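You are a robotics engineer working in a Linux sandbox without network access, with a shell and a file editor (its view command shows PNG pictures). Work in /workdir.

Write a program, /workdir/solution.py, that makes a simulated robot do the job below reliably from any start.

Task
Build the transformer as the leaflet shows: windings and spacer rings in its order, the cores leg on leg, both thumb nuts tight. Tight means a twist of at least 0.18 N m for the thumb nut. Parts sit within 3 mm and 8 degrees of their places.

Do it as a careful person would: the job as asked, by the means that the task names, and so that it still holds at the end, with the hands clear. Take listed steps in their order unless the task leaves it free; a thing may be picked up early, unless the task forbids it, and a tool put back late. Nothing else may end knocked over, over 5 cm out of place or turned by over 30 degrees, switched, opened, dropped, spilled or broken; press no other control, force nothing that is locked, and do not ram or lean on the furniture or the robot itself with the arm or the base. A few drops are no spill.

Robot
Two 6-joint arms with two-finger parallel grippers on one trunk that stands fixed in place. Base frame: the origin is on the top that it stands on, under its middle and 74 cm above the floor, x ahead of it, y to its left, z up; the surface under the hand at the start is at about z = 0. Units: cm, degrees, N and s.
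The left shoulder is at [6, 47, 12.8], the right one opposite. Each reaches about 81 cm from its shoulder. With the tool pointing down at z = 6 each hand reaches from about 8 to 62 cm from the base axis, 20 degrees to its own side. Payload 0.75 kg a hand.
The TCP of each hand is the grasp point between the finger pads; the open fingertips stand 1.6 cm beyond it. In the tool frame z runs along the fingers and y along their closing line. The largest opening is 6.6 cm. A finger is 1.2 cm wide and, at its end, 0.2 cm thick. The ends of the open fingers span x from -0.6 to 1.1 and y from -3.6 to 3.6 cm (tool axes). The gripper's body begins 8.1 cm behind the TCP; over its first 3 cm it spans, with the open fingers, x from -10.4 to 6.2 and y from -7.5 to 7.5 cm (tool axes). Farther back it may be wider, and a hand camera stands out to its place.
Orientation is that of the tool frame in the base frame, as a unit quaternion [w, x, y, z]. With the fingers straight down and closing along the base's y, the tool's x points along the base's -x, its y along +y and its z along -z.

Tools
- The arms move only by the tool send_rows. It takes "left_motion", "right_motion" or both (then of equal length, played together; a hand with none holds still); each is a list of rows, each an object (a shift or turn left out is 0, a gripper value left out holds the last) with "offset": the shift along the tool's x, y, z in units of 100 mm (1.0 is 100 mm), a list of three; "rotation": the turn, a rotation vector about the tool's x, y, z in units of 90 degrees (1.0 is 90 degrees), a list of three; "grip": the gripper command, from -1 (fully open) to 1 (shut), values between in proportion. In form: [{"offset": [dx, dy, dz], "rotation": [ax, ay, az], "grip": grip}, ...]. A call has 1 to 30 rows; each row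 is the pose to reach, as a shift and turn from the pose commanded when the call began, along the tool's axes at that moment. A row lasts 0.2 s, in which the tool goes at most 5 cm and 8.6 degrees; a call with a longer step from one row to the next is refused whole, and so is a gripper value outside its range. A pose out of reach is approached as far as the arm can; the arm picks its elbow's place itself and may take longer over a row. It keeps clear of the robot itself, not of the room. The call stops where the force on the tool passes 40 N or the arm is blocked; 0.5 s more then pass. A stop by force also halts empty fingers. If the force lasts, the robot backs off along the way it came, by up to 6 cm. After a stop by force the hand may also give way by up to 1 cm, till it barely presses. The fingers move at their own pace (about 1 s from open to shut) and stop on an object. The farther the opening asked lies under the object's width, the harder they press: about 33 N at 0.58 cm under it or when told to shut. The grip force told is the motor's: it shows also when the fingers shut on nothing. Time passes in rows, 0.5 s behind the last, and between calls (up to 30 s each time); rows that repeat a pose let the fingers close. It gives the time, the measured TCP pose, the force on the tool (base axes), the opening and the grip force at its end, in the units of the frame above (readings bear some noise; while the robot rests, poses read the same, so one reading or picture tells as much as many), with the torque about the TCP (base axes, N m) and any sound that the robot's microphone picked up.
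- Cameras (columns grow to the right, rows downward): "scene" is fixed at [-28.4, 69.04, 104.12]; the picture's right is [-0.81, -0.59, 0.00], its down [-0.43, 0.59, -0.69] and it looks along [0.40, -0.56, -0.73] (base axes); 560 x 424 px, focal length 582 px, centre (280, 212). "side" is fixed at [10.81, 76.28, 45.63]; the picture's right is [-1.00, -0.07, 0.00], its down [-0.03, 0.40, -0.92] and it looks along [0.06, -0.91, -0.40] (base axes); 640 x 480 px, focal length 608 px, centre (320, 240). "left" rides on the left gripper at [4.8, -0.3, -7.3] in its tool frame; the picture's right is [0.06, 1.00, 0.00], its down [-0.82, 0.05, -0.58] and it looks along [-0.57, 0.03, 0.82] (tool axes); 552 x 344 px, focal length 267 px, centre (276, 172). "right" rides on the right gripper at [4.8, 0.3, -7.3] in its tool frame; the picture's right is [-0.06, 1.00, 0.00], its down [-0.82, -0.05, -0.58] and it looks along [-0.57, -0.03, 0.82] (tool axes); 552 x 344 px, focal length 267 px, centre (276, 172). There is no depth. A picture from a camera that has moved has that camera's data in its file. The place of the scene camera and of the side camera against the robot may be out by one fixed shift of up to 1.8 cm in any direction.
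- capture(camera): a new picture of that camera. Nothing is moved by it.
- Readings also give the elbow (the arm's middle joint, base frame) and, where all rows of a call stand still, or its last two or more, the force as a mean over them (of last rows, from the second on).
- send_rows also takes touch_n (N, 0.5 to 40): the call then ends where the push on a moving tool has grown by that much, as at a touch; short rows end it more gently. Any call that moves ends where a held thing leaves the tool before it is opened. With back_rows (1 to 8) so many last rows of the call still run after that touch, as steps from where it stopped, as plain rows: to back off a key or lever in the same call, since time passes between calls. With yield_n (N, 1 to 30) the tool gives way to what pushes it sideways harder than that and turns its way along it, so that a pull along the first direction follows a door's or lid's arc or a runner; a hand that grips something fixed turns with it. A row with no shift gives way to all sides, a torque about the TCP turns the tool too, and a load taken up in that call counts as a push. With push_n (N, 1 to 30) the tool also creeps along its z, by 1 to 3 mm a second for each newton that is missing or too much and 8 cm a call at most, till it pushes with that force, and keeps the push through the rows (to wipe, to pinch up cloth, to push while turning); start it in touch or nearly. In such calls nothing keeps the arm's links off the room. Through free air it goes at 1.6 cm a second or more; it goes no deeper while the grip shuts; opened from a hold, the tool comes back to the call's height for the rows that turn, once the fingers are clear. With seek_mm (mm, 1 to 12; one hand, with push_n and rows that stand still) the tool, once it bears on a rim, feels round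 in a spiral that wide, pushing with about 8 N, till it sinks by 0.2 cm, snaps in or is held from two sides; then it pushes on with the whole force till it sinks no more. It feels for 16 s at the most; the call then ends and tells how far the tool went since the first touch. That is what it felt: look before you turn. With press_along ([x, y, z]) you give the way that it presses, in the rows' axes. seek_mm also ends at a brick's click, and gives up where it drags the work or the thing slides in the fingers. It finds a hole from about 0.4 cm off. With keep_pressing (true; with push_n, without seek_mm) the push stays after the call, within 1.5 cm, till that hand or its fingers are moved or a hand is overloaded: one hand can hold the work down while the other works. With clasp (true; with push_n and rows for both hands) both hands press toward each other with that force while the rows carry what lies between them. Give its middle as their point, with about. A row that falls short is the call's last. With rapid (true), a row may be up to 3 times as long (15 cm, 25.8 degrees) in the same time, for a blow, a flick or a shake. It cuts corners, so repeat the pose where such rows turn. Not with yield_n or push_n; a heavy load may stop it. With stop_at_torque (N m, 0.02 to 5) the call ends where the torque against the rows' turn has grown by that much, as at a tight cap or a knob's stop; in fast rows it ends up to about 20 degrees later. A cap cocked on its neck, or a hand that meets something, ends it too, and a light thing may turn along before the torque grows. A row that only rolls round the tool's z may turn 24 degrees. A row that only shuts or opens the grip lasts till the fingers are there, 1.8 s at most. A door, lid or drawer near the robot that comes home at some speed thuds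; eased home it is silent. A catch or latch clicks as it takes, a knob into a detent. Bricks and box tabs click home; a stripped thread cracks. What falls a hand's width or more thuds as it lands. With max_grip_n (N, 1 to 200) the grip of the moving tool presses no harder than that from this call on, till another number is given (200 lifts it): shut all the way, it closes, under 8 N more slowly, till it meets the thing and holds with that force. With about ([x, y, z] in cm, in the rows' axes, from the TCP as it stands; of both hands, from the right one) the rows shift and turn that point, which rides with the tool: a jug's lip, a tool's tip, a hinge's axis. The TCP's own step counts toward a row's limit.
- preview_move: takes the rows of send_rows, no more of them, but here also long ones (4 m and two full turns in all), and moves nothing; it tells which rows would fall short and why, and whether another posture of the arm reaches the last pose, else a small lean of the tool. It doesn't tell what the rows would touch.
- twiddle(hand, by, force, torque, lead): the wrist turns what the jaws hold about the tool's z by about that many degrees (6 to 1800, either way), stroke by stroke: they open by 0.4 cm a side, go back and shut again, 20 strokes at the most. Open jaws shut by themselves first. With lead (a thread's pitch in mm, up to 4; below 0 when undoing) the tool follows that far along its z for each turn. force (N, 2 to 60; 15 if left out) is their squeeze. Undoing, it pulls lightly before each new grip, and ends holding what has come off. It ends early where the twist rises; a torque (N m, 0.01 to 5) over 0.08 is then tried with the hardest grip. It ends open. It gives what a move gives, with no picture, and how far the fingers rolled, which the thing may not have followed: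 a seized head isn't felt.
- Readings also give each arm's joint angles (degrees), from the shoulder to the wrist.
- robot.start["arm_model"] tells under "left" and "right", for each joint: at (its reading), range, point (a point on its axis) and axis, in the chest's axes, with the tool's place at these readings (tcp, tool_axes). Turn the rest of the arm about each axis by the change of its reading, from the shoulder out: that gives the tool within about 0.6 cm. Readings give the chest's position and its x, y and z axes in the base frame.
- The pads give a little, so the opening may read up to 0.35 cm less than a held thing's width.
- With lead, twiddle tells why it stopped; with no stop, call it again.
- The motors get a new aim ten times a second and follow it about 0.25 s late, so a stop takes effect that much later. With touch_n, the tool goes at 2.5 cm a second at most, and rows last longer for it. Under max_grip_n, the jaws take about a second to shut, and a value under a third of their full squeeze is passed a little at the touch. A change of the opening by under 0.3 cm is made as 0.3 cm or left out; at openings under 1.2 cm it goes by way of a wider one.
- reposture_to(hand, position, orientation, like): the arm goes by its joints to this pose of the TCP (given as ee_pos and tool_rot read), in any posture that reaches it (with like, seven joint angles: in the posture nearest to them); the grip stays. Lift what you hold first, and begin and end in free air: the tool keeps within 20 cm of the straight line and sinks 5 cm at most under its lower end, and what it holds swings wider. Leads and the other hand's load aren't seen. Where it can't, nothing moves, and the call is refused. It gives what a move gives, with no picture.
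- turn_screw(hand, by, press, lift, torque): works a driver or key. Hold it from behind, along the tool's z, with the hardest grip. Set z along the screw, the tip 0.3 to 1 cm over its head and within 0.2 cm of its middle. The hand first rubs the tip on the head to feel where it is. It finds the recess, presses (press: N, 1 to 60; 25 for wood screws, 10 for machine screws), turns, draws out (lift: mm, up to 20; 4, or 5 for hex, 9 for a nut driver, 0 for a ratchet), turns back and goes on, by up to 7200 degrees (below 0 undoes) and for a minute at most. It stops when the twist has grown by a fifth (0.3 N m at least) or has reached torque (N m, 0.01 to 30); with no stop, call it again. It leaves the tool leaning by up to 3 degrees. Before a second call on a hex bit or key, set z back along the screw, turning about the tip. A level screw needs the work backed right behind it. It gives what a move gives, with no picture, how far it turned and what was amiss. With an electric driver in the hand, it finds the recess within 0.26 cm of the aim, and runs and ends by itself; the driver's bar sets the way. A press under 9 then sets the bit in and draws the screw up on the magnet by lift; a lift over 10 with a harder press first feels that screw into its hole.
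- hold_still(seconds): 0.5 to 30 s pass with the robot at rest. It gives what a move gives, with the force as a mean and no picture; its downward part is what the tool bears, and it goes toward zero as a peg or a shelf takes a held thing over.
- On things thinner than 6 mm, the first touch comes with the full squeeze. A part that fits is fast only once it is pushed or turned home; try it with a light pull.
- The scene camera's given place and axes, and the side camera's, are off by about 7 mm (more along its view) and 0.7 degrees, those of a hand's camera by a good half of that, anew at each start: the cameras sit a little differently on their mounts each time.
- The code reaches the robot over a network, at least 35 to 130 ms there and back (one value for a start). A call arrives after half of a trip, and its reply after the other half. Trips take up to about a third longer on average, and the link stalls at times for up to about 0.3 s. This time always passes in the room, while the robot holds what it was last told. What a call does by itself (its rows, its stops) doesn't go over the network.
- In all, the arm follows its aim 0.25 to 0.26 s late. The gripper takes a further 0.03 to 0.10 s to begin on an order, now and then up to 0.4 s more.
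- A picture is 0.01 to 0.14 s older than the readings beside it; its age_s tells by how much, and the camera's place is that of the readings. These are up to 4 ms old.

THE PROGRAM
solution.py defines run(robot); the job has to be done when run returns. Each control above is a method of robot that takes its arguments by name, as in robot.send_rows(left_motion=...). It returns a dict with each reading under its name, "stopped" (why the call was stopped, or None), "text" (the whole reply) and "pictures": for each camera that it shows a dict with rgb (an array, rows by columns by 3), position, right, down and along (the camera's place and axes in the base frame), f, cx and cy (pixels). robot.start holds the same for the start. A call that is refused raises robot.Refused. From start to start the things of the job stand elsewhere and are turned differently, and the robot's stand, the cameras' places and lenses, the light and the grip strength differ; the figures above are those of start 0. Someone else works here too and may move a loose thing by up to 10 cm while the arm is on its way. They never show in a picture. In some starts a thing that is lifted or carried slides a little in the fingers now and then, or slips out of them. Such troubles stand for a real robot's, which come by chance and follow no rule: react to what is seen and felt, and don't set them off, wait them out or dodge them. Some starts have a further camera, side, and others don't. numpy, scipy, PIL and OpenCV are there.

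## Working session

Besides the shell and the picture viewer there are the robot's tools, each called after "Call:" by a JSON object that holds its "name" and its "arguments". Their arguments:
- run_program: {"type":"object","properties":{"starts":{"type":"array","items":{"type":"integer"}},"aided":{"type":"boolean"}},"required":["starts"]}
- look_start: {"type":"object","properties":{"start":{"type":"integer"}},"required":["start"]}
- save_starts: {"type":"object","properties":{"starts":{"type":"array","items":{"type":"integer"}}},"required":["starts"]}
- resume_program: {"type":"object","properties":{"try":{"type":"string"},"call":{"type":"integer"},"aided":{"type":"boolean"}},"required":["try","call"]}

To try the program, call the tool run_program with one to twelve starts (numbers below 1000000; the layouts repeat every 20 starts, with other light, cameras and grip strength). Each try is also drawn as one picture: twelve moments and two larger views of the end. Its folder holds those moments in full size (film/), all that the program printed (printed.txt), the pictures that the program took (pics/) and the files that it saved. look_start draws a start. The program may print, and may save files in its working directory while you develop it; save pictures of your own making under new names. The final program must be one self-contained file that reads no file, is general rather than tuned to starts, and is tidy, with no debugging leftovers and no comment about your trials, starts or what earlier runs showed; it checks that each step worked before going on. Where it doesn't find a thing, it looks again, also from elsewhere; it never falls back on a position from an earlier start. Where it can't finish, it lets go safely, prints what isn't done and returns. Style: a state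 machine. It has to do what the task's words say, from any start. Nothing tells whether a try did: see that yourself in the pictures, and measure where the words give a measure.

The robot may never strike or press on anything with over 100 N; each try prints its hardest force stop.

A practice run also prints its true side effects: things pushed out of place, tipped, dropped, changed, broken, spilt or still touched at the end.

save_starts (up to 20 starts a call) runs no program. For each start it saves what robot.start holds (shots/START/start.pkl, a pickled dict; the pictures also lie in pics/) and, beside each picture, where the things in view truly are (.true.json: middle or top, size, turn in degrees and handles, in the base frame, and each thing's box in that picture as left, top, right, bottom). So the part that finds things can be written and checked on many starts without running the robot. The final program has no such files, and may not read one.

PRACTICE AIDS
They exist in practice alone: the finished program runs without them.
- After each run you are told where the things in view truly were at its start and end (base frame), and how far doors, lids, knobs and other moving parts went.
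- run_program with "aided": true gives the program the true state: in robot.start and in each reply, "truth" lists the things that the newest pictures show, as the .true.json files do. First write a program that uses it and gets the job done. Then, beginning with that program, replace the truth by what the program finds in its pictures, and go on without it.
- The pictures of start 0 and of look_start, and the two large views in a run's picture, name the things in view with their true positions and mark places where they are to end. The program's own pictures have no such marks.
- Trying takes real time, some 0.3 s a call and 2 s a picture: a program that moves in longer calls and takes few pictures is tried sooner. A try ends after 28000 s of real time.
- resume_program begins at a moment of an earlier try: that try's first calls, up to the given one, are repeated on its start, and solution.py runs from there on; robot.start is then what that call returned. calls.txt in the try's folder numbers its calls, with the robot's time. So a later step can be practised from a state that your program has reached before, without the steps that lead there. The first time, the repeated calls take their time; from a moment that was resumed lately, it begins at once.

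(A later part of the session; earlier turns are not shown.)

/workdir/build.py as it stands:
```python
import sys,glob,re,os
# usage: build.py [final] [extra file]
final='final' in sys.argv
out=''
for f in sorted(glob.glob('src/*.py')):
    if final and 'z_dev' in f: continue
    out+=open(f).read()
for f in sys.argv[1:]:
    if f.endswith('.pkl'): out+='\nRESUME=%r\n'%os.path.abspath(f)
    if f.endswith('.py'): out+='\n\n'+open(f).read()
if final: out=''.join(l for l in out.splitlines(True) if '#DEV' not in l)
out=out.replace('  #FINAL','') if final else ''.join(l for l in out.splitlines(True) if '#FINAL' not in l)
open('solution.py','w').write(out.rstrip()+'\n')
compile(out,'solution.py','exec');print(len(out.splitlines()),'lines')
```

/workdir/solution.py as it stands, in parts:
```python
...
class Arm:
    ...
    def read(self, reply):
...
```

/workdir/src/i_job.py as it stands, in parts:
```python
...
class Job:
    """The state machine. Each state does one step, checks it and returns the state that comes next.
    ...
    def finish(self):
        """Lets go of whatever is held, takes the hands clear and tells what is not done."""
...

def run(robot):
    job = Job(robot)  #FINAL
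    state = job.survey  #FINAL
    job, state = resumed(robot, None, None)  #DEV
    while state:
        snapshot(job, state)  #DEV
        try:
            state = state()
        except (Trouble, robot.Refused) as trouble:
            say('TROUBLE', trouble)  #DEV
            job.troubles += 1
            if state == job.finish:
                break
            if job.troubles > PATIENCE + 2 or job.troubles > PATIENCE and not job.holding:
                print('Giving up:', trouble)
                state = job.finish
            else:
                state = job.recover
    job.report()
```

```bash
cd /workdir && cat src/h_plan.py | grep -v '#DEV'
```

```text
# ---------------------------------------------------------------- planning grasps

LOOK_BACK = 6.0
# How wide a part is in the fingers, how far over its foot their tips take it and may come once it is
# seated, how high its foot is over the bench where it first meets its guide, and from how many degrees
# it falls back on its foot.
Hold = collections.namedtuple('Hold', 'width tip lowest entry topple')
HOLDS = {LOWER_CORE: Hold(2.16, 1.5, 0.5, POCKET_TOP, 20), FORMER: Hold(2.72, 2.6, FLANGE, 3.76, 25),
         COPPER: Hold(4.2, 0.35, 0, 6.0, 50), TAPED: Hold(4.2, 0.25, 0, 6.0, 50), RED: Hold(4.2, 0.0, 0, 6.0, 50),
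         SPACER: Hold(4.2, -0.3, 0, 6.0, 50), UPPER_CORE: Hold(2.19, 2.38, 2.1, 5.88, 12),
         BAR: Hold(1.96, 0.25, 0, STUD_TOP, 12), NUT: Hold(2.5, 0.4, 0, STUD_TOP, 12),
         POCKET: Hold(3.04, 0.08, 0, STUD_TOP, 0)}
ALONG_RIBS = (0, -12, 12, -24, 24, 180, 168, 192, 156, 204)
GENTLE = (0, -10, 10, -20, 20, -30, 30)
STEEP = tuple(side * pitch for pitch in (38, 45, 52, 60, 75, 90, 105, 128, 135, 142) for side in (-1, 1)) + (180,)
# Turn takes the thing's frame to one in which it looks the same, and hold is the tool in that frame.
Grip = collections.namedtuple('Grip', 'cost arm turn hold width opening')
Plan = collections.namedtuple('Plan', 'cost grip landing direct')
NO_PLAN = Plan(math.inf, None, None, False)


def cheapest(options, default=NO_PLAN):
    return min([default, *options], key=lambda option: option.cost)


def seats():
    """Where the foot of each part of the leaflet belongs, in the base's frame."""
    heights = [PLATE_TOP, PLATE_TOP + YOKE, PLATE_TOP + YOKE + FLANGE]
    for shape in LEAFLET_ORDER[2:6]:
        heights.append(heights[-1] + shape.height)
    heights += [PLATE_TOP + LOWER_CORE.height, PILLAR_TOP]
    return ([pose(p=(0, 0, z)) for z in heights]
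            + [pose(p=(x, 0, PILLAR_TOP + BAR.height)) for x in (-STUD_X, STUD_X)])


@functools.lru_cache(None)
def grasp(shape, pitch, lengthwise=False):
    """The tool in the frame of a part, pitched by so many degrees; the fingers close along the part's y or x."""
    T = hand_pose((0, 0, 0), lengthwise * math.pi / 2, pitch * DEG)
    pad = (0.0 if shape is NUT and not pitch else TIP_X, 0, TIP_Z - 0.3)
    return shifted(T, (shape.middle if lengthwise else UP * (HOLDS[shape].tip + 0.3)) - T[:3, :3] @ pad)


def pitch_of(hold):
    return math.atan2(hold[2, 0], -hold[2, 2])


@functools.lru_cache(None)
def hand_points(opening):
    """Points on the gripper's skin in the tool's frame: the fingers, their rail, the camera, a bracket, the wrist."""
    points = []
    for back in (0, 0.7, 1.5, 2.5, 3.7, 5, 6.5):
        xs = np.linspace(-0.15 - 0.38 * back, 0.85 + 0.27 * back, 2 + int(back / 1.5))
        outs = np.linspace(0, 0.2 + 0.42 * back + 0.8 * (back > 6), 2 + int(back / 3))
        points += itertools.product(xs, np.r_[opening / 2 + outs, -opening / 2 - outs], [TIP_Z - back])
    points += itertools.product(np.linspace(-2.8, 2.9, 7), np.linspace(-7.6, 7.6, 16), [-6.8])
    points += itertools.product((-2.8, 0, 2.9), np.linspace(-7.6, 7.6, 7), [-9.8])
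    points += itertools.product((3.8, 4.7, 5.6, 6.5), (-2, -1, 0, 1, 2), [-6.8, -9])
    points += itertools.product(np.linspace(-10.7, -3.7, 8), np.linspace(-2.8, 2.8, 6), [-9.7])
    points += itertools.product((-10.7, -7), (-2.8, 0, 2.8), [-13.5])
    points += itertools.product((-5, 0, 5), (-5, 0, 5), [-16, -22])
    return np.array(points)


def tip_height(tool):
    """The height of the fingertips' lowest corner."""
    return apply(tool, [(-0.15, 0, TIP_Z), (0.85, 0, TIP_Z)])[:, 2].min()


def body_points(shape):
    box = np.array(list(itertools.product(np.linspace(-1, 1, 9) * shape.length, np.linspace(-1, 1, 5) * shape.width,
                                          (0, shape.height))))
    return box[shape.outside(box[:, 0], box[:, 1]) < 0.3]


def turns_of(thing):
    """The turns of a thing's frame that leave it looking the same, and the ribs of the rest clear of the fingers."""
    shape = thing.shape
    spins = ALONG_RIBS if thing.on_rest else range(0, 360, 15 if shape.is_round else 180)
    overs = [np.eye(4)] + [shape.over] * (shape.reversible and lean(thing.place) > 45 * DEG)
    return [over @ pose(rot_z(spin * DEG)) for over in overs for spin in spins]


def strain(arm, poses):
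    """0 where the arm takes all these poses with ease, more near its limits or where it failed, and infinite beyond."""
    if not all(arm.reaches(T, elbow=18 * DEG) for T in poses):
        return math.inf
    failures = sum(np.linalg.norm(T[:3, 3] - poses[0][:3, 3]) < 7 and np.sum(T[:3, :3] * poses[0][:3, :3]) > 2.8
                   for T in arm.failures)
    if all(arm.reaches(T, elbow=35 * DEG, margin=18 * DEG) for T in poses):
        return 2.0 * failures
    return 2.0 * failures + (1 if all(arm.reaches(T, elbow=27 * DEG) for T in poses) else 4)


def backed(T, by):
    return T @ pose(p=(0, 0, -by))


def reach_cost(bench, arm, T, opening):
    """Cost of bringing the open fingers to a pose near the bench, and of looking at it from farther back."""
    cost = strain(arm, [T, backed(T, LOOK_BACK)])
    if cost < math.inf:
        points = apply(T, hand_points(opening))
        if points[hand_points(opening)[:, 2] < -6.5, 2].min() < 0.9 or points[:, 2].min() < -0.1:
            return math.inf
        cost += 2 * bench.risk(points) + bench.risk(apply(backed(T, LOOK_BACK), hand_points(6.6)))
        cost += 0.05 * abs(arm.joints_for(T)[5])
    return cost


def grips(bench, arms, thing, pitches):
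    """The best way to take a thing for each hand and each pitch."""
    shape, found = thing.shape, []
    support = -math.inf if thing.on_rest else shape.lowest(thing.place)
    ways = [False] + [True] * (shape in CORES and tilt_of(thing.place) > 25 * DEG)
    turns = [(turn, thing.place @ turn) for turn in turns_of(thing)]
    for pitch, lengthwise in itertools.product(pitches, ways):
        width, options = 2 * shape.length if lengthwise else HOLDS[shape].width, []
        for turn, place in turns:
            T = place @ grasp(shape, pitch, lengthwise)
            rise = max(0.0, support + 0.08 + 0.2 * math.sin(lean(T)) - tip_height(T))
            if tilt_of(T) < 130 * DEG or abs(T[2, 1]) > 0.45 or rise > 0.62:
                continue
            T = shifted(T, UP * rise)
            toll = 4 * abs(T[2, 1]) + rise + (lean(T) / (32 * DEG)) ** 2
            toll += abs(wrap(yaw_of(turn), math.pi)) * thing.on_rest
            for arm in arms:
                for play, extra in ((2.2, 0), (1.0, 1.2)):
                    opening = min(6.6, round(width + play, 1))
                    cost = toll + extra + reach_cost(bench, arm, T, opening)
                    options.append(Grip(cost, arm, turn, inv(place) @ T, width, opening))
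                    if cost < toll + 1.2:
                        break
        found += [cheapest([grip for grip in options if grip.arm is arm]) for arm in arms]
    return sorted([grip for grip in found if grip.cost < math.inf], key=lambda grip: grip.cost)


def landing_cost(bench, arm, hold, landing, entry):
    """Cost of lowering a part from the height entry to the pose landing on the base."""
    cost = strain(arm, [landing @ hold, at_height(landing, entry + 1) @ hold])
    if cost < math.inf:
        points = apply(landing @ hold, hand_points(6.6))
        wrist = points[hand_points(6.6)[:, 2] < -6.5]
        cost += 2 * bench.risk(points[~bench.over_base[cells(points)]]) + 0.05 * abs(arm.joints_for(landing @ hold)[5])
        cost += 3 * (bench.over_studs[cells(wrist)] & (wrist[:, 2] < STUD_TOP + 0.5)).any()
    return cost


def direct_plan(bench, shape, options, seat):
    """The best of these grips for taking a part straight to its seat."""
    skews = range(-90, 90, 15) if shape is NUT else (0, -20, 20, -35, 35) if shape.is_round else (0,)
    landings = [(abs(skew) / 25 * (shape is not NUT), seat @ pose(rot_z((half + skew) * DEG)))
                for skew in skews for half in (0, 180)]
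    best, entry, least_tilt = NO_PLAN, HOLDS[shape].entry, (177 if shape is NUT else 148) * DEG
    for grip in options:
        cost = grip.cost + (pitch_of(grip.hold) / (20 * DEG)) ** 2
        if cost < best.cost and grip.width == HOLDS[shape].width and tilt_of(grip.hold) > least_tilt:
            best = cheapest([Plan(cost + toll + landing_cost(bench, grip.arm, grip.hold, T, entry), grip, T, True)
                             for toll, T in landings], best)
    return best


def quarters(shape, place):
    """How many quarter turns a part is from standing upright."""
    return round((lean(place) if shape.reversible else tilt_of(place)) / (90 * DEG))


def onward_cost(bench, arms, thing, seat):
    """What it costs to go on from where a thing lies: to its seat, or else by a quarter turn towards upright."""
    turns = quarters(thing.shape, thing.place)
    if not turns:
        options = grips(bench, arms, thing, (0,) if thing.shape is NUT else GENTLE)
        return direct_plan(bench, thing.shape, options, seat).cost
    pitches = [side * (90 * turns - pitch) for pitch in (45, 38) for side in (-1, 1)]
    return 8 * turns + cheapest(grips(bench, arms, thing, pitches)).cost


def lies(shape, grip):
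    """How a part can be turned about the closing line when it is let go, how it then comes to rest, and the cost."""
    falls = [(fall, 0, fall / 15) for fall in (0, 6, 12, 20, 35, 50) if fall <= HOLDS[shape].topple]
    if shape.is_round or grip.width > HOLDS[shape].width:
        side = 100 if shape is FORMER else 90
        falls += [(side, side, 0), (side + 7, side, 0.5), (180, 180, 0)]
    return [(way * lie * DEG, way * rest * DEG, cost) for lie, rest, cost in falls
            for way in (1, -1)[:1 + (lie % 180 > 0)]]


def relay_plan(bench, arms, thing, options, seat):
    """A way to put a thing down on bare bench, upright or nearer to it, from where it can be taken on."""
    shape, best = thing.shape, NO_PLAN
    room = cv2.distanceTransform((bench.heights == 0).astype(np.uint8), cv2.DIST_L2, 5) * CELL
    spots = sorted(GRID[::15, ::15][room[::15, ::15] > shape.length + 2.8],
                   key=lambda p: flat(p - (22, 0)) + 0.3 * flat(p - seat[:2, 3]) + 0.2 * flat(p - thing.place[:2, 3]))
    moves = [(grip.cost + cost + (pitch / 32) ** 2, grip, lie, rest)
             for grip in options for lie, rest, cost in lies(shape, grip)
             for pitch in [wrap(lie + pitch_of(grip.hold)) / DEG] if -48 < pitch < 41]
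    moves.sort(key=lambda move: move[0] + 8 * abs(move[3]) / (90 * DEG))

    def lying(spot, yaw, lie, grip):
        place = pose(rot_z(yaw) @ rot_y(lie) @ rot_z(yaw_of(grip.hold)).T)
        return shifted(place, np.r_[spot - apply(place, shape.middle)[:2], -shape.lowest(place)])

    for rank, spot in enumerate(spots[:60]):
        onward, toll = {}, 2 + 0.05 * rank
        for (cost, grip, lie, rest), yaw in itertools.product(moves[:8], np.arange(0, 360, 45) * DEG):
            if cost + toll + 8 * abs(rest) / (90 * DEG) < best.cost - 0.3:
                landing, moved = lying(spot, yaw, lie, grip), Thing(shape, lying(spot, yaw, rest, grip))
                T = landing @ grip.hold
                cost += toll + reach_cost(bench, grip.arm, shifted(T, UP * max(0.0, 0.1 - tip_height(T))), grip.opening)
                if cost < best.cost:
                    key = tuple(moved.place[:3, 2 * shape.is_round:3].round(1).flat)
                    if key not in onward:
                        onward[key] = onward_cost(bench, arms, moved, seat)
                    best = cheapest([Plan(cost + onward[key], grip, landing, False)], best)
    return best


def best_plan(bench, arms, thing, seat):
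    upright = tilt_of(thing.place) < 5 * DEG
    options = grips(bench, arms, thing, GENTLE if upright else GENTLE + STEEP)
    plan = direct_plan(bench, thing.shape, options, seat)
    if plan.cost < 3.5:
        return plan
    if upright:
        options += grips(bench, arms, thing, STEEP[:4])
    return cheapest([relay_plan(bench, arms, thing, options, seat)], plan)


def reach_studs(arms, base, elbow):
    tops = [hand_pose(apply(base, (x, 0, STUD_TOP + 3.2))) for x in (-STUD_X, STUD_X)]
    return all(any(arm.reaches(T, elbow=elbow * DEG) for arm in arms) for T in tops)


def slide_plan(bench, arms, base, leeway):
    """A way to slide the base by its pocket, at most leeway far, till an upright hand reaches both studs."""
    options = []
    for length, angle in itertools.product(np.arange(leeway, 0.9, -0.8), np.arange(0, 360, 15) * DEG):
        moved = shifted(base, (length * math.cos(angle), length * math.sin(angle), 0))
        swept = (footprint(BASE, moved) < 0.4) & ~bench.over_base
        if reach_studs(arms, moved, 22) and bench.floor[swept].all():
            cramped = sum(not reach_studs(arms, moved, elbow) for elbow in (27, 32, 37))
            options.append((cramped + 0.3 * length + 0.1 * np.count_nonzero(bench.heights[swept]), moved))
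    if not options:
        return NO_PLAN
    moved, width, plans = min(options, key=lambda option: option[0])[1], HOLDS[POCKET].width, []
    for arm, pitch, half in itertools.product(arms, GENTLE[:5], (0, math.pi)):
        turn, hold = pose(rot_z(half), UP * PLATE_TOP), grasp(POCKET, pitch)
        cost = (pitch / 17) ** 2 + sum(landing_cost(bench, arm, hold, T @ turn, STUD_TOP) for T in (base, moved))
        plans.append(Plan(cost, Grip(0, arm, turn, hold, width, width + 2.2), moved, False))
    return cheapest(plans)


# ---------------------------------------------------------------- planning ways

HIGH, LOW, HEADROOM = 10.8, 3.2, 1.3


def leaned(arm, T):
    """T, leaning as little as will bring it within reach."""
    outward = T[:3, 3] - arm.chain.shoulder
    axis = np.cross(outward, UP) / flat(outward)
    for angle in (0, 2, 4, 6, 9, 13, 20, 28, -8, -16):
        U = pose(rot(axis * angle * DEG) @ T[:3, :3], T[:3, 3])
        if arm.reaches(U, elbow=20 * DEG):
            return U
    return T


def cleared(bench, T, points, floor):
    """T at the least height at which these points of the tool are above floor and well over everything.

    What is too tall for that may be passed closely; whether it is, is told too.
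    """
    points, far = apply(T, points), points[:, 2] < -3
    at = cells(points)
    tops = np.where(far, bench.loose[at], bench.near[at])
    tall = tops > points[:, 2] - points[:, 2].min() + HIGH
    needed = np.maximum(np.where(tall, bench.tight[at], tops) + HEADROOM, floor)
    return shifted(T, UP * (needed - points[:, 2]).max()), tall.any()


def route(bench, arm, goal, points, floor):
    """Poses that lead up, across and down to goal, with these points of the tool clear of everything.

    The way keeps as near to the height floor as it can, and goes round what is tall where that is short.
    """
    start, side, options = arm.tool, arm.chain.sign, []
    hubs = [hand_pose((x, side * y, 0), yaw) for x, y in ((24, 20), (28, 30), (22, 8))
            for yaw in (yaw_of(start), yaw_of(goal))]
    hubs += [shifted(goal, rot_z(yaw_of(goal)) @ (0, aside, 0)) for aside in (-7.5, 7.5)]
    hubs += [shifted(end, (6, 0, 0)) for end in (start, goal) if flat(end[:3, 3]) < 16]
    for corners in [(start, goal)] + [(start, hub, goal) for hub in hubs]:
        legs = [[a] + arm.line(a, b, 1.8, 6 * DEG) for a, b in zip(corners, corners[1:])]
        path, close = zip(*[cleared(bench, T, points, floor) for leg in legs for T in leg])
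        along = np.cumsum([0] + [apart(A, B) + 0.3 for A, B in zip(path, path[1:])])
        heights = np.array([T[2, 3] for T in path])
        if heights.max() > max(start[2, 3], goal[2, 3], floor + 14) + 3:
            continue
        slopes = [start[2, 3] - along, goal[2, 3] - (along[-1] - along)]
        slopes += [z - 1.5 * np.maximum(np.abs(along - at) - 2.2, 0) for at, z in zip(along, heights)]
        path = [leaned(arm, at_height(T, z)) for T, z in zip(path, np.max(slopes, axis=0))]
        unfit = sum(not arm.chain.allows(arm.joints_for(T), elbow=15 * DEG, margin=3 * DEG) for T in path[2:])
        lows = np.array([apply(T, points)[:, 2].min() for T in path])
        options.append((np.diff(along) @ (2 + lows[1:] - floor) + 60 * sum(close) + 500 * unfit, unfit, path))
    if min(options, key=lambda option: option[0], default=(0, math.inf))[1] > 3:
        raise Trouble('no clear way for the %s hand' % arm.side)
    return min(options, key=lambda option: option[0])[2]


def facing(camera, target, yaw=0.0):
    """The tool pose that puts the camera at one place, with the other in the part of its picture that is free."""
    direction = np.subtract(target, camera) / np.linalg.norm(np.subtract(target, camera))
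    axis = np.cross(-UP, direction)
    tilt = rot(axis / (np.linalg.norm(axis) + 1e-9) * math.acos(-direction[2]))
    R = tilt @ hand_pose((0, 0, 0), yaw, 13 * DEG)[:3, :3]
    return pose(R, camera - R @ (4.8, 0, -7.3))


def outlooks(bench, arm, target, manners, height):
    """Tool poses that show target: each turned, drawn back and aside, and aimed beyond it as its manner says."""
    outward = (target - arm.chain.shoulder) * (1, 1, 0) / flat(target - arm.chain.shoulder)
    places = np.array(list(itertools.product(np.arange(-20, 44, 4), np.arange(-12, 13, 4), np.arange(height, 29, 3))))
    for turn, back, aside, beyond in manners:
        for at in sorted(places, key=lambda at: np.abs(at - (back, aside, height)) @ (1, 1.1, 1))[:150]:
            T = facing(target + at @ [-outward, np.cross(UP, outward), UP], target + outward * beyond,
                       math.atan2(outward[1], outward[0]) + turn * DEG)
            if strain(arm, [T]) == 0 and bench.risk(apply(shifted(T, -2 * UP), hand_points(6.6))) == 0:
                yield T
                break


def parking(arm):
    return hand_pose((34, 40 * arm.chain.sign, 26))
```

```bash
cd /workdir && python3 - <<'E'
p='src/i_job.py';s=open(p).read()
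s=s.replace('''def run(robot):
    job = Job(robot)  #FINAL''','''def run(robot):
    """Runs the states. Whatever fails in one leads to recover or, after too many failures on one part, to finish."""
    job = Job(robot)  #FINAL''')
s=s.replace("        except (Trouble, robot.Refused) as trouble:\n","        except Exception as trouble:\n")
open(p,'w').write(s)
E
python3 build.py final && python3 dev/lint.py solution.py; grep -nE "\b(say|note|note_all|log_move|log_play|snapshot|open|pickle|truth|TRUTH|DEV|FINAL)\b" solution.py; grep -n "print(" solution.py; tail -32 solution.py; grep -nE "^\s*#|  # " solution.py | cut -c1-150
```

```text
2435 lines
unused globals ['run']
unused attrs set()
long lines 0 120
blank runs []
495:        def note(enter, leave, material):
503:                note(np.where(slope < 0, t, 0).max(0), np.where(slope > 0, t, np.inf).min(0), material)
512:                note(enter, np.minimum(ends.max(0), middle + half), material)
832:    """Finds where the camera really sits on the hand, from the outline of the open fingers."""
1484:    """Cost of bringing the open fingers to a pose near the bench, and of looking at it from farther back."""
1170:def footprint(shape, place):
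1236:        self.floor |= footprint(BASE, base) < 1.5
1238:            self.floor |= (footprint(thing.shape, thing.place) < 1.5) & (thing.place[2, 2] == 1)
1251:        self.base, self.over_base, self.heights = base, footprint(BASE, base) < 0.8, heights.astype(np.float32)
1623:        swept = (footprint(BASE, moved) < 0.4) & ~bench.over_base
2409:            print('Not in place:', ', '.join(missing))
2411:            print('Not tight: a thumb nut took only %.2f N m' % twist_reached)
2413:            print('The transformer is built.')
2431:                print('Giving up:', trouble)
        return None

    def report(self):
        missing = [shape.name for shape in LEAFLET_ORDER[len(self.built):]]
        if missing:
            print('Not in place:', ', '.join(missing))
        for twist_reached in self.slack:
            print('Not tight: a thumb nut took only %.2f N m' % twist_reached)
        if not missing and not self.slack:
            print('The transformer is built.')


PATIENCE = 12


def run(robot):
    """Runs the states. Whatever fails in one leads to recover or, after too many failures on one part, to finish."""
    job = Job(robot)
    state = job.survey
    while state:
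        try:
            state = state()
        except Exception as trouble:
            job.troubles += 1
            if state == job.finish:
                break
            if job.troubles > PATIENCE + 2 or job.troubles > PATIENCE and not job.holding:
                print('Giving up:', trouble)
                state = job.finish
            else:
                state = job.recover
    job.report()
23:# ---------------------------------------------------------------- rigid motions
128:# ---------------------------------------------------------------- the arms
415:# ---------------------------------------------------------------- shapes of the things (cm)
614:# ---------------------------------------------------------------- seeing with a hand camera
858:# ---------------------------------------------------------------- calibration
916:# ---------------------------------------------------------------- finding things on the bench
1077:# ---------------------------------------------------------------- what stands where
1266:# ---------------------------------------------------------------- finding a part that has fallen
1385:# ---------------------------------------------------------------- planning grasps
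1388:# How wide a part is in the fingers, how far over its foot their tips take it and may come once it is
1389:# seated, how high its foot is over the bench where it first meets its guide, and from how many degrees
1390:# it falls back on its foot.
1400:# Turn takes the thing's frame to one in which it looks the same, and hold is the tool in that frame.
1637:# ---------------------------------------------------------------- planning ways
1720:# ---------------------------------------------------------------- the job
1748:    # ------------------------------------------------------------ what all states share
1842:    # ------------------------------------------------------------ looking round
1911:    # ------------------------------------------------------------ picking
2041:    # ------------------------------------------------------------ placing
2205:    # ------------------------------------------------------------ the thumb nuts
2284:    # ------------------------------------------------------------ when a step fails
2394:    # ------------------------------------------------------------ the end
```

```bash
cd /workdir && cat src/c_shapes.py src/e_calib.py | grep -v '#DEV'
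```

```text
# ---------------------------------------------------------------- shapes of the things (cm)

class Shape:
    """A body of prisms and tubes, with sample points on its edges. Its origin is at its foot."""

    def __init__(self, name, size, colour=None, bore=None, step=0.22, reversible=False):
        self.name, self.colour, self.bore, self.step = name, colour, bore, step
        self.length, self.width, self.height = size[0] / 2, size[1] / 2, size[2]
        self.is_round, self.reversible = bore is not None, reversible
        self.middle, self.over = UP * self.height / 2, pose(DOWN, UP * self.height)
        self.prisms, self.tubes = [], []
        self.points, self.tangents = np.zeros((0, 3)), np.zeros((0, 3))

    def outside(self, x, y):
        """How far points lie outside the footprint."""
        if self.is_round:
            return np.hypot(x, y) - self.width
        return np.maximum(np.abs(x) - self.length, np.abs(y) - self.width)

    def lowest(self, T):
        return apply(T, self.points)[:, 2].min()

    def add_edge(self, points, tangents):
        self.points = np.vstack([self.points, points])
        self.tangents = np.vstack([self.tangents, tangents])

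    def line(self, a, b):
        a, b = np.array(a, float), np.array(b, float)
        length = np.linalg.norm(b - a)
        n = max(2, round(length / self.step))
        self.add_edge(a + np.outer((np.arange(n) + 0.5) / n, b - a), np.tile((b - a) / length, (n, 1)))

    def outline(self, corners):
        for k, corner in enumerate(corners):
            self.line(corners[k - 1], corner)

    def cage(self, first, second):
        self.outline(first)
        self.outline(second)
        for a, b in zip(first, second):
            self.line(a, b)

    def prism(self, corners, z0, z1, material=1, edges=True):
        corners = np.array(corners, float)
        sides = np.roll(corners, -1, 0) - corners
        normals = np.c_[sides[:, 1], -sides[:, 0]] / np.linalg.norm(sides, axis=1)[:, None]
        walls = np.c_[normals, np.zeros(len(normals)), (normals * corners).sum(1)]
        self.prisms.append((np.r_[walls, [[0, 0, 1, z1], [0, 0, -1, -z0]]], material))
        if edges:
            self.cage([(*c, z0) for c in corners], [(*c, z1) for c in corners])

    def box(self, xs, ys, zs, material=1, edges=False):
        (x0, x1), (y0, y1) = sorted(xs), sorted(ys)
        self.prism([(x0, y0), (x1, y0), (x1, y1), (x0, y1)], *sorted(zs), material, edges)

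    def tube(self, x, inner, outer, z0, z1, material=1, rims=(0, 1)):
        self.tubes.append((x, inner, outer, z0, z1, material))
        for z, r in itertools.product([(z0, z1)[k] for k in rims], (inner, outer)):
            if r:
                a = np.linspace(0, 2 * math.pi, max(16, round(2 * math.pi * r / self.step)), endpoint=False)
                self.add_edge(np.c_[x + r * np.cos(a), r * np.sin(a), np.full(len(a), z)],
                              np.c_[-np.sin(a), np.cos(a), 0 * a])

    def edges(self, eye):
        """Edge points and their tangents, with the flanks of the tubes as seen from eye."""
        points, tangents = [self.points], [self.tangents]
        for x, _, r, z0, z1, _ in self.tubes:
            n, to_eye = max(1, round((z1 - z0) / self.step)), eye[:2] - (x, 0)
            for side in (-1, 1):
                a = math.atan2(to_eye[1], to_eye[0]) + side * math.acos(min(1.0, r / (flat(to_eye) + 1e-9)))
                heights = z0 + (np.arange(n) + 0.5) / n * (z1 - z0)
                points.append(np.c_[np.full(n, x + r * math.cos(a)), np.full(n, r * math.sin(a)), heights])
                tangents.append(np.tile(UP, (n, 1)))
        return np.vstack(points), np.vstack(tangents)

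    def cast(self, T, rays):
        """Depth and material that camera rays meet, the shape standing at T in the camera's frame."""
        eye, rays = inv(T)[:3, 3], rays @ T[:3, :3]
        depth, met = np.full(len(rays), np.inf), np.zeros(len(rays), int)

        def note(enter, leave, material):
            nearer = (enter < leave) & (enter < depth)
            depth[nearer], met[nearer] = enter[nearer], material

        with np.errstate(divide='ignore', invalid='ignore'):
            for planes, material in self.prisms:
                slope = planes[:, :3] @ rays.T + 1e-12
                t = (planes[:, 3] - planes[:, :3] @ eye)[:, None] / slope
                note(np.where(slope < 0, t, 0).max(0), np.where(slope > 0, t, np.inf).min(0), material)
            for x, inner, outer, z0, z1, material in self.tubes:
                origin, level = eye[:2] - (x, 0), rays[:, 0] ** 2 + rays[:, 1] ** 2 + 1e-12
                middle = -(rays[:, :2] @ origin) / level
                square = middle ** 2 - origin @ origin / level
                ends = (np.array([[z0], [z1]]) - eye[2]) / rays[:, 2]
                half, bore = np.sqrt(square + outer ** 2 / level), np.sqrt(square + inner ** 2 / level)
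                enter = np.maximum(np.maximum(ends.min(0), middle - half), 0)
                enter = np.where(np.abs(enter - middle) < bore, middle + bore, enter)
                note(enter, np.minimum(ends.max(0), middle + half), material)
        return depth, met


class Assembly:
    """Shapes that stand together, fitted to a picture as one body."""

    step = 0.25

    def __init__(self, members):
        self.members = members

    def edges(self, eye):
        found = [(at, *shape.edges(apply(inv(at), eye))) for shape, at in self.members]
        return (np.vstack([apply(at, points) for at, points, _ in found]),
                np.vstack([tangents @ at[:3, :3].T for at, _, tangents in found]))

    def cast(self, T, rays):
        depth, met = np.full(len(rays), np.inf), np.zeros(len(rays), int)
        for k, (shape, at) in enumerate(self.members):
            reach, material = shape.cast(T @ at, rays)
            nearer = reach < depth
            depth[nearer], met[nearer] = reach[nearer], material[nearer] + 4 * k
        return depth, met


PLATE_TOP, POCKET_TOP, STUD_X, PILLAR_TOP, STUD_TOP, REST_TOP = 0.8, 1.3, 5.0, 7.08, 8.78, 1.4
YOKE, FLANGE = 0.8, 0.17


def rectangle(x, y, z):
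    return [(-x, -y, z), (x, -y, z), (x, y, z), (-x, y, z)]


def base_shape():
    shape = Shape('base', (14.34, 8.33, STUD_TOP), step=0.3)
    shape.box((-7.17, 7.17), (-4.165, 4.165), (PLATE_TOP - 0.01, PLATE_TOP))
    shape.outline(rectangle(7.17, 4.165, PLATE_TOP))
    for x, y in ((3.075, 1.18), (3.425, 1.52)):
        shape.cage(rectangle(x, y, PLATE_TOP), rectangle(x, y, POCKET_TOP))
    for s in (-1, 1):
        shape.box((s * 3.075, s * 3.425), (-1.52, 1.52), (PLATE_TOP, POCKET_TOP), 2)
        shape.box((-3.425, 3.425), (s * 1.18, s * 1.52), (PLATE_TOP, POCKET_TOP), 2)
        hexagon = [(s * STUD_X + 0.577 * math.cos(k * 60 * DEG), 0.577 * math.sin(k * 60 * DEG)) for k in range(6)]
        shape.prism(hexagon, PLATE_TOP, PILLAR_TOP, 3)
        shape.tube(s * STUD_X, 0, 0.29, PILLAR_TOP, STUD_TOP - 0.1, 3, ())
        shape.tube(s * STUD_X, 0, 0.2, STUD_TOP - 0.1, STUD_TOP, 3, (1,))
    return shape


def core_shape(name, legs_up):
    shape = Shape(name, (6, 2.194, 3.08), 'dark')
    foot, yoke, leg, top = [z if legs_up else 3.08 - z for z in (0, YOKE, 2.96, 3.08)]
    shape.box((-3, 3), (-1.097, 1.097), (foot, yoke))
    for s in (-1, 1):
        shape.box((s * 2.275, s * 3), (-1.097, 1.097), (yoke, top))
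    shape.tube(0, 0, 1.078, *sorted((yoke, leg)))
    side = [(-3, foot), (3, foot), (3, top), (2.275, top), (2.275, yoke), (-2.275, yoke), (-2.275, top), (-3, top)]
    shape.cage([(x, -1.097, z) for x, z in side], [(x, 1.097, z) for x, z in side])
    return shape


def former_shape():
    shape = Shape('coil former', (4.2, 4.2, 4.4), 'brown', 0)
    shape.tube(0, 1.125, 1.36, FLANGE, 4.4)
    shape.tube(0, 1.125, 2.1, 0, FLANGE)
    return shape


def ring_shape(name, colour, height):
    shape = Shape(name, (4.2, 4.2, height), colour, 1.41, reversible=True)
    shape.tube(0, 1.41, 2.1, 0, height - min(0.08, 0.1 * height))
    return shape


def nut_shape():
    shape = Shape('thumb nut', (2.5, 2.5, 1.3), 'brass', 0.32, step=0.16)
    shape.tube(0, 0.318, 1.212, 1.2, 1.3, rims=(1,))
    shape.tube(0, 0, 1.268, 0.45, 1.2)
    shape.tube(0, 0.34, 0.72, 0, 0.45, rims=(0,))
    return shape


def bar_shape():
    shape = Shape('clamp bar', (11.5, 1.96, 0.9), 'steel', reversible=True)
    shape.box((-4.27, 4.27), (-0.99, 0.99), (0, 0.9), edges=True)
    for s in (-1, 1):
        shape.tube(s * STUD_X, 0.4, 0.76, 0, 0.9)
    return shape


BASE, FORMER, BAR, NUT = base_shape(), former_shape(), bar_shape(), nut_shape()
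CORES = LOWER_CORE, UPPER_CORE = core_shape('lower core', True), core_shape('upper core', False)
COPPER = ring_shape('copper winding', 'copper', 1.4)
TAPED = ring_shape('taped winding', 'yellow', 1.1)
RED = ring_shape('red winding', 'red', 0.8)
SPACER = ring_shape('spacer ring', 'white', 0.4)
RINGS = (COPPER, TAPED, RED, SPACER)
POCKET = Shape('pocket', (6.85, 3.04, POCKET_TOP - PLATE_TOP))
LEAFLET_ORDER = (LOWER_CORE, FORMER, COPPER, SPACER, TAPED, SPACER, RED, UPPER_CORE, BAR, NUT, NUT)


# ---------------------------------------------------------------- calibration

class Calibration:
    """Finds the arms' errors from pictures of things that stand level and still.

    For each arm: six joint offsets, four joints' sag, and how the camera's mount is
    shifted along the fingers and tilted about their tips.
    """

    SPREAD = np.r_[np.array([1.0, 1.2, 1.2, 4.0, 2.5, 3.5, 0.06, 0.06, 0.08, 0.08]) * DEG, 0.15, 0.35 * DEG, 0.35 * DEG]

    def __init__(self, arms):
        self.arms, self.marks, self.sightings = arms, [], []

    def new_mark(self, place):
        self.marks.append(place)
        return len(self.marks) - 1

    def add(self, sighting, mark):
        """Books a sighting, trusting it no more than the arm's readings and the shape's sizes deserve."""
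        view = sighting.view
        fit = alike(sighting.shape, sighting.fit, inv(view.camera) @ self.marks[mark])
        ray = -inv(fit.pose)[:3, 3]
        size, tilt = (0.002, 0.1) if sighting.shape is BASE else (0.02, 3.0)
        modes = [np.r_[size * ray, 0, 0, 0]]
        for axis in np.eye(3):
            modes += [np.r_[0.04 * axis, 0, 0, 0], np.r_[np.cross(axis, ray), axis] * 0.08 * DEG,
                      np.r_[0, 0, 0, axis] * tilt * DEG]
        noise = np.array(modes).T @ np.array(modes)
        information = fit.information @ np.linalg.inv(np.eye(6) + noise @ fit.information)
        self.sightings.append((view.arm, view.q, fit.pose, information, mark))

    def solve(self, rounds, tolerance=12.0):
        each = len(self.SPREAD)
        first_mark = each * len(self.arms)
        for _ in range(rounds):
            prior = np.r_[np.tile(self.SPREAD, len(self.arms)) ** -2, np.full(3 * len(self.marks), 1e-2)]
            H = np.diag(prior)
            b = -prior * np.r_[np.concatenate([arm.errors for arm in self.arms]), np.zeros(3 * len(self.marks))]
            for arm, q, seen, information, mark in self.sightings:
                place, tool = self.marks[mark], arm.true_pose(q)
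                error = untwist(inv(tool @ arm.mount @ seen) @ place)
                joints = arm.chain.jacobian(q + arm.correction(q), place[:3, 3])
                lever = place[:3, 3] - apply(tool, TIPS)
                mount = [np.r_[tool[:3, 2], 0, 0, 0]] + [np.r_[np.cross(axis, lever), axis] for axis in tool[:3, :2].T]
                motions = np.column_stack([joints, (joints * arm.chain.weights(q))[:, 1:5], *mount])
                J = np.c_[-np.kron(np.eye(2), place[:3, :3].T) @ motions, np.eye(6)[:, [0, 1, 5]]]
                weight = information / (1 + error @ information @ error / tolerance)
                index = np.r_[each * self.arms.index(arm) + np.arange(each), first_mark + 3 * mark + np.arange(3)]
                H[np.ix_(index, index)] += J.T @ weight @ J
                b[index] -= J.T @ weight @ error
            change = np.linalg.solve(H, b)
            for k, arm in enumerate(self.arms):
                arm.errors = arm.errors + change[each * k:each * (k + 1)]
            for k, (x, y, yaw) in enumerate(change[first_mark:].reshape(-1, 3)):
                self.marks[k] = self.marks[k] @ pose(rot_z(yaw), (x, y, 0))
```

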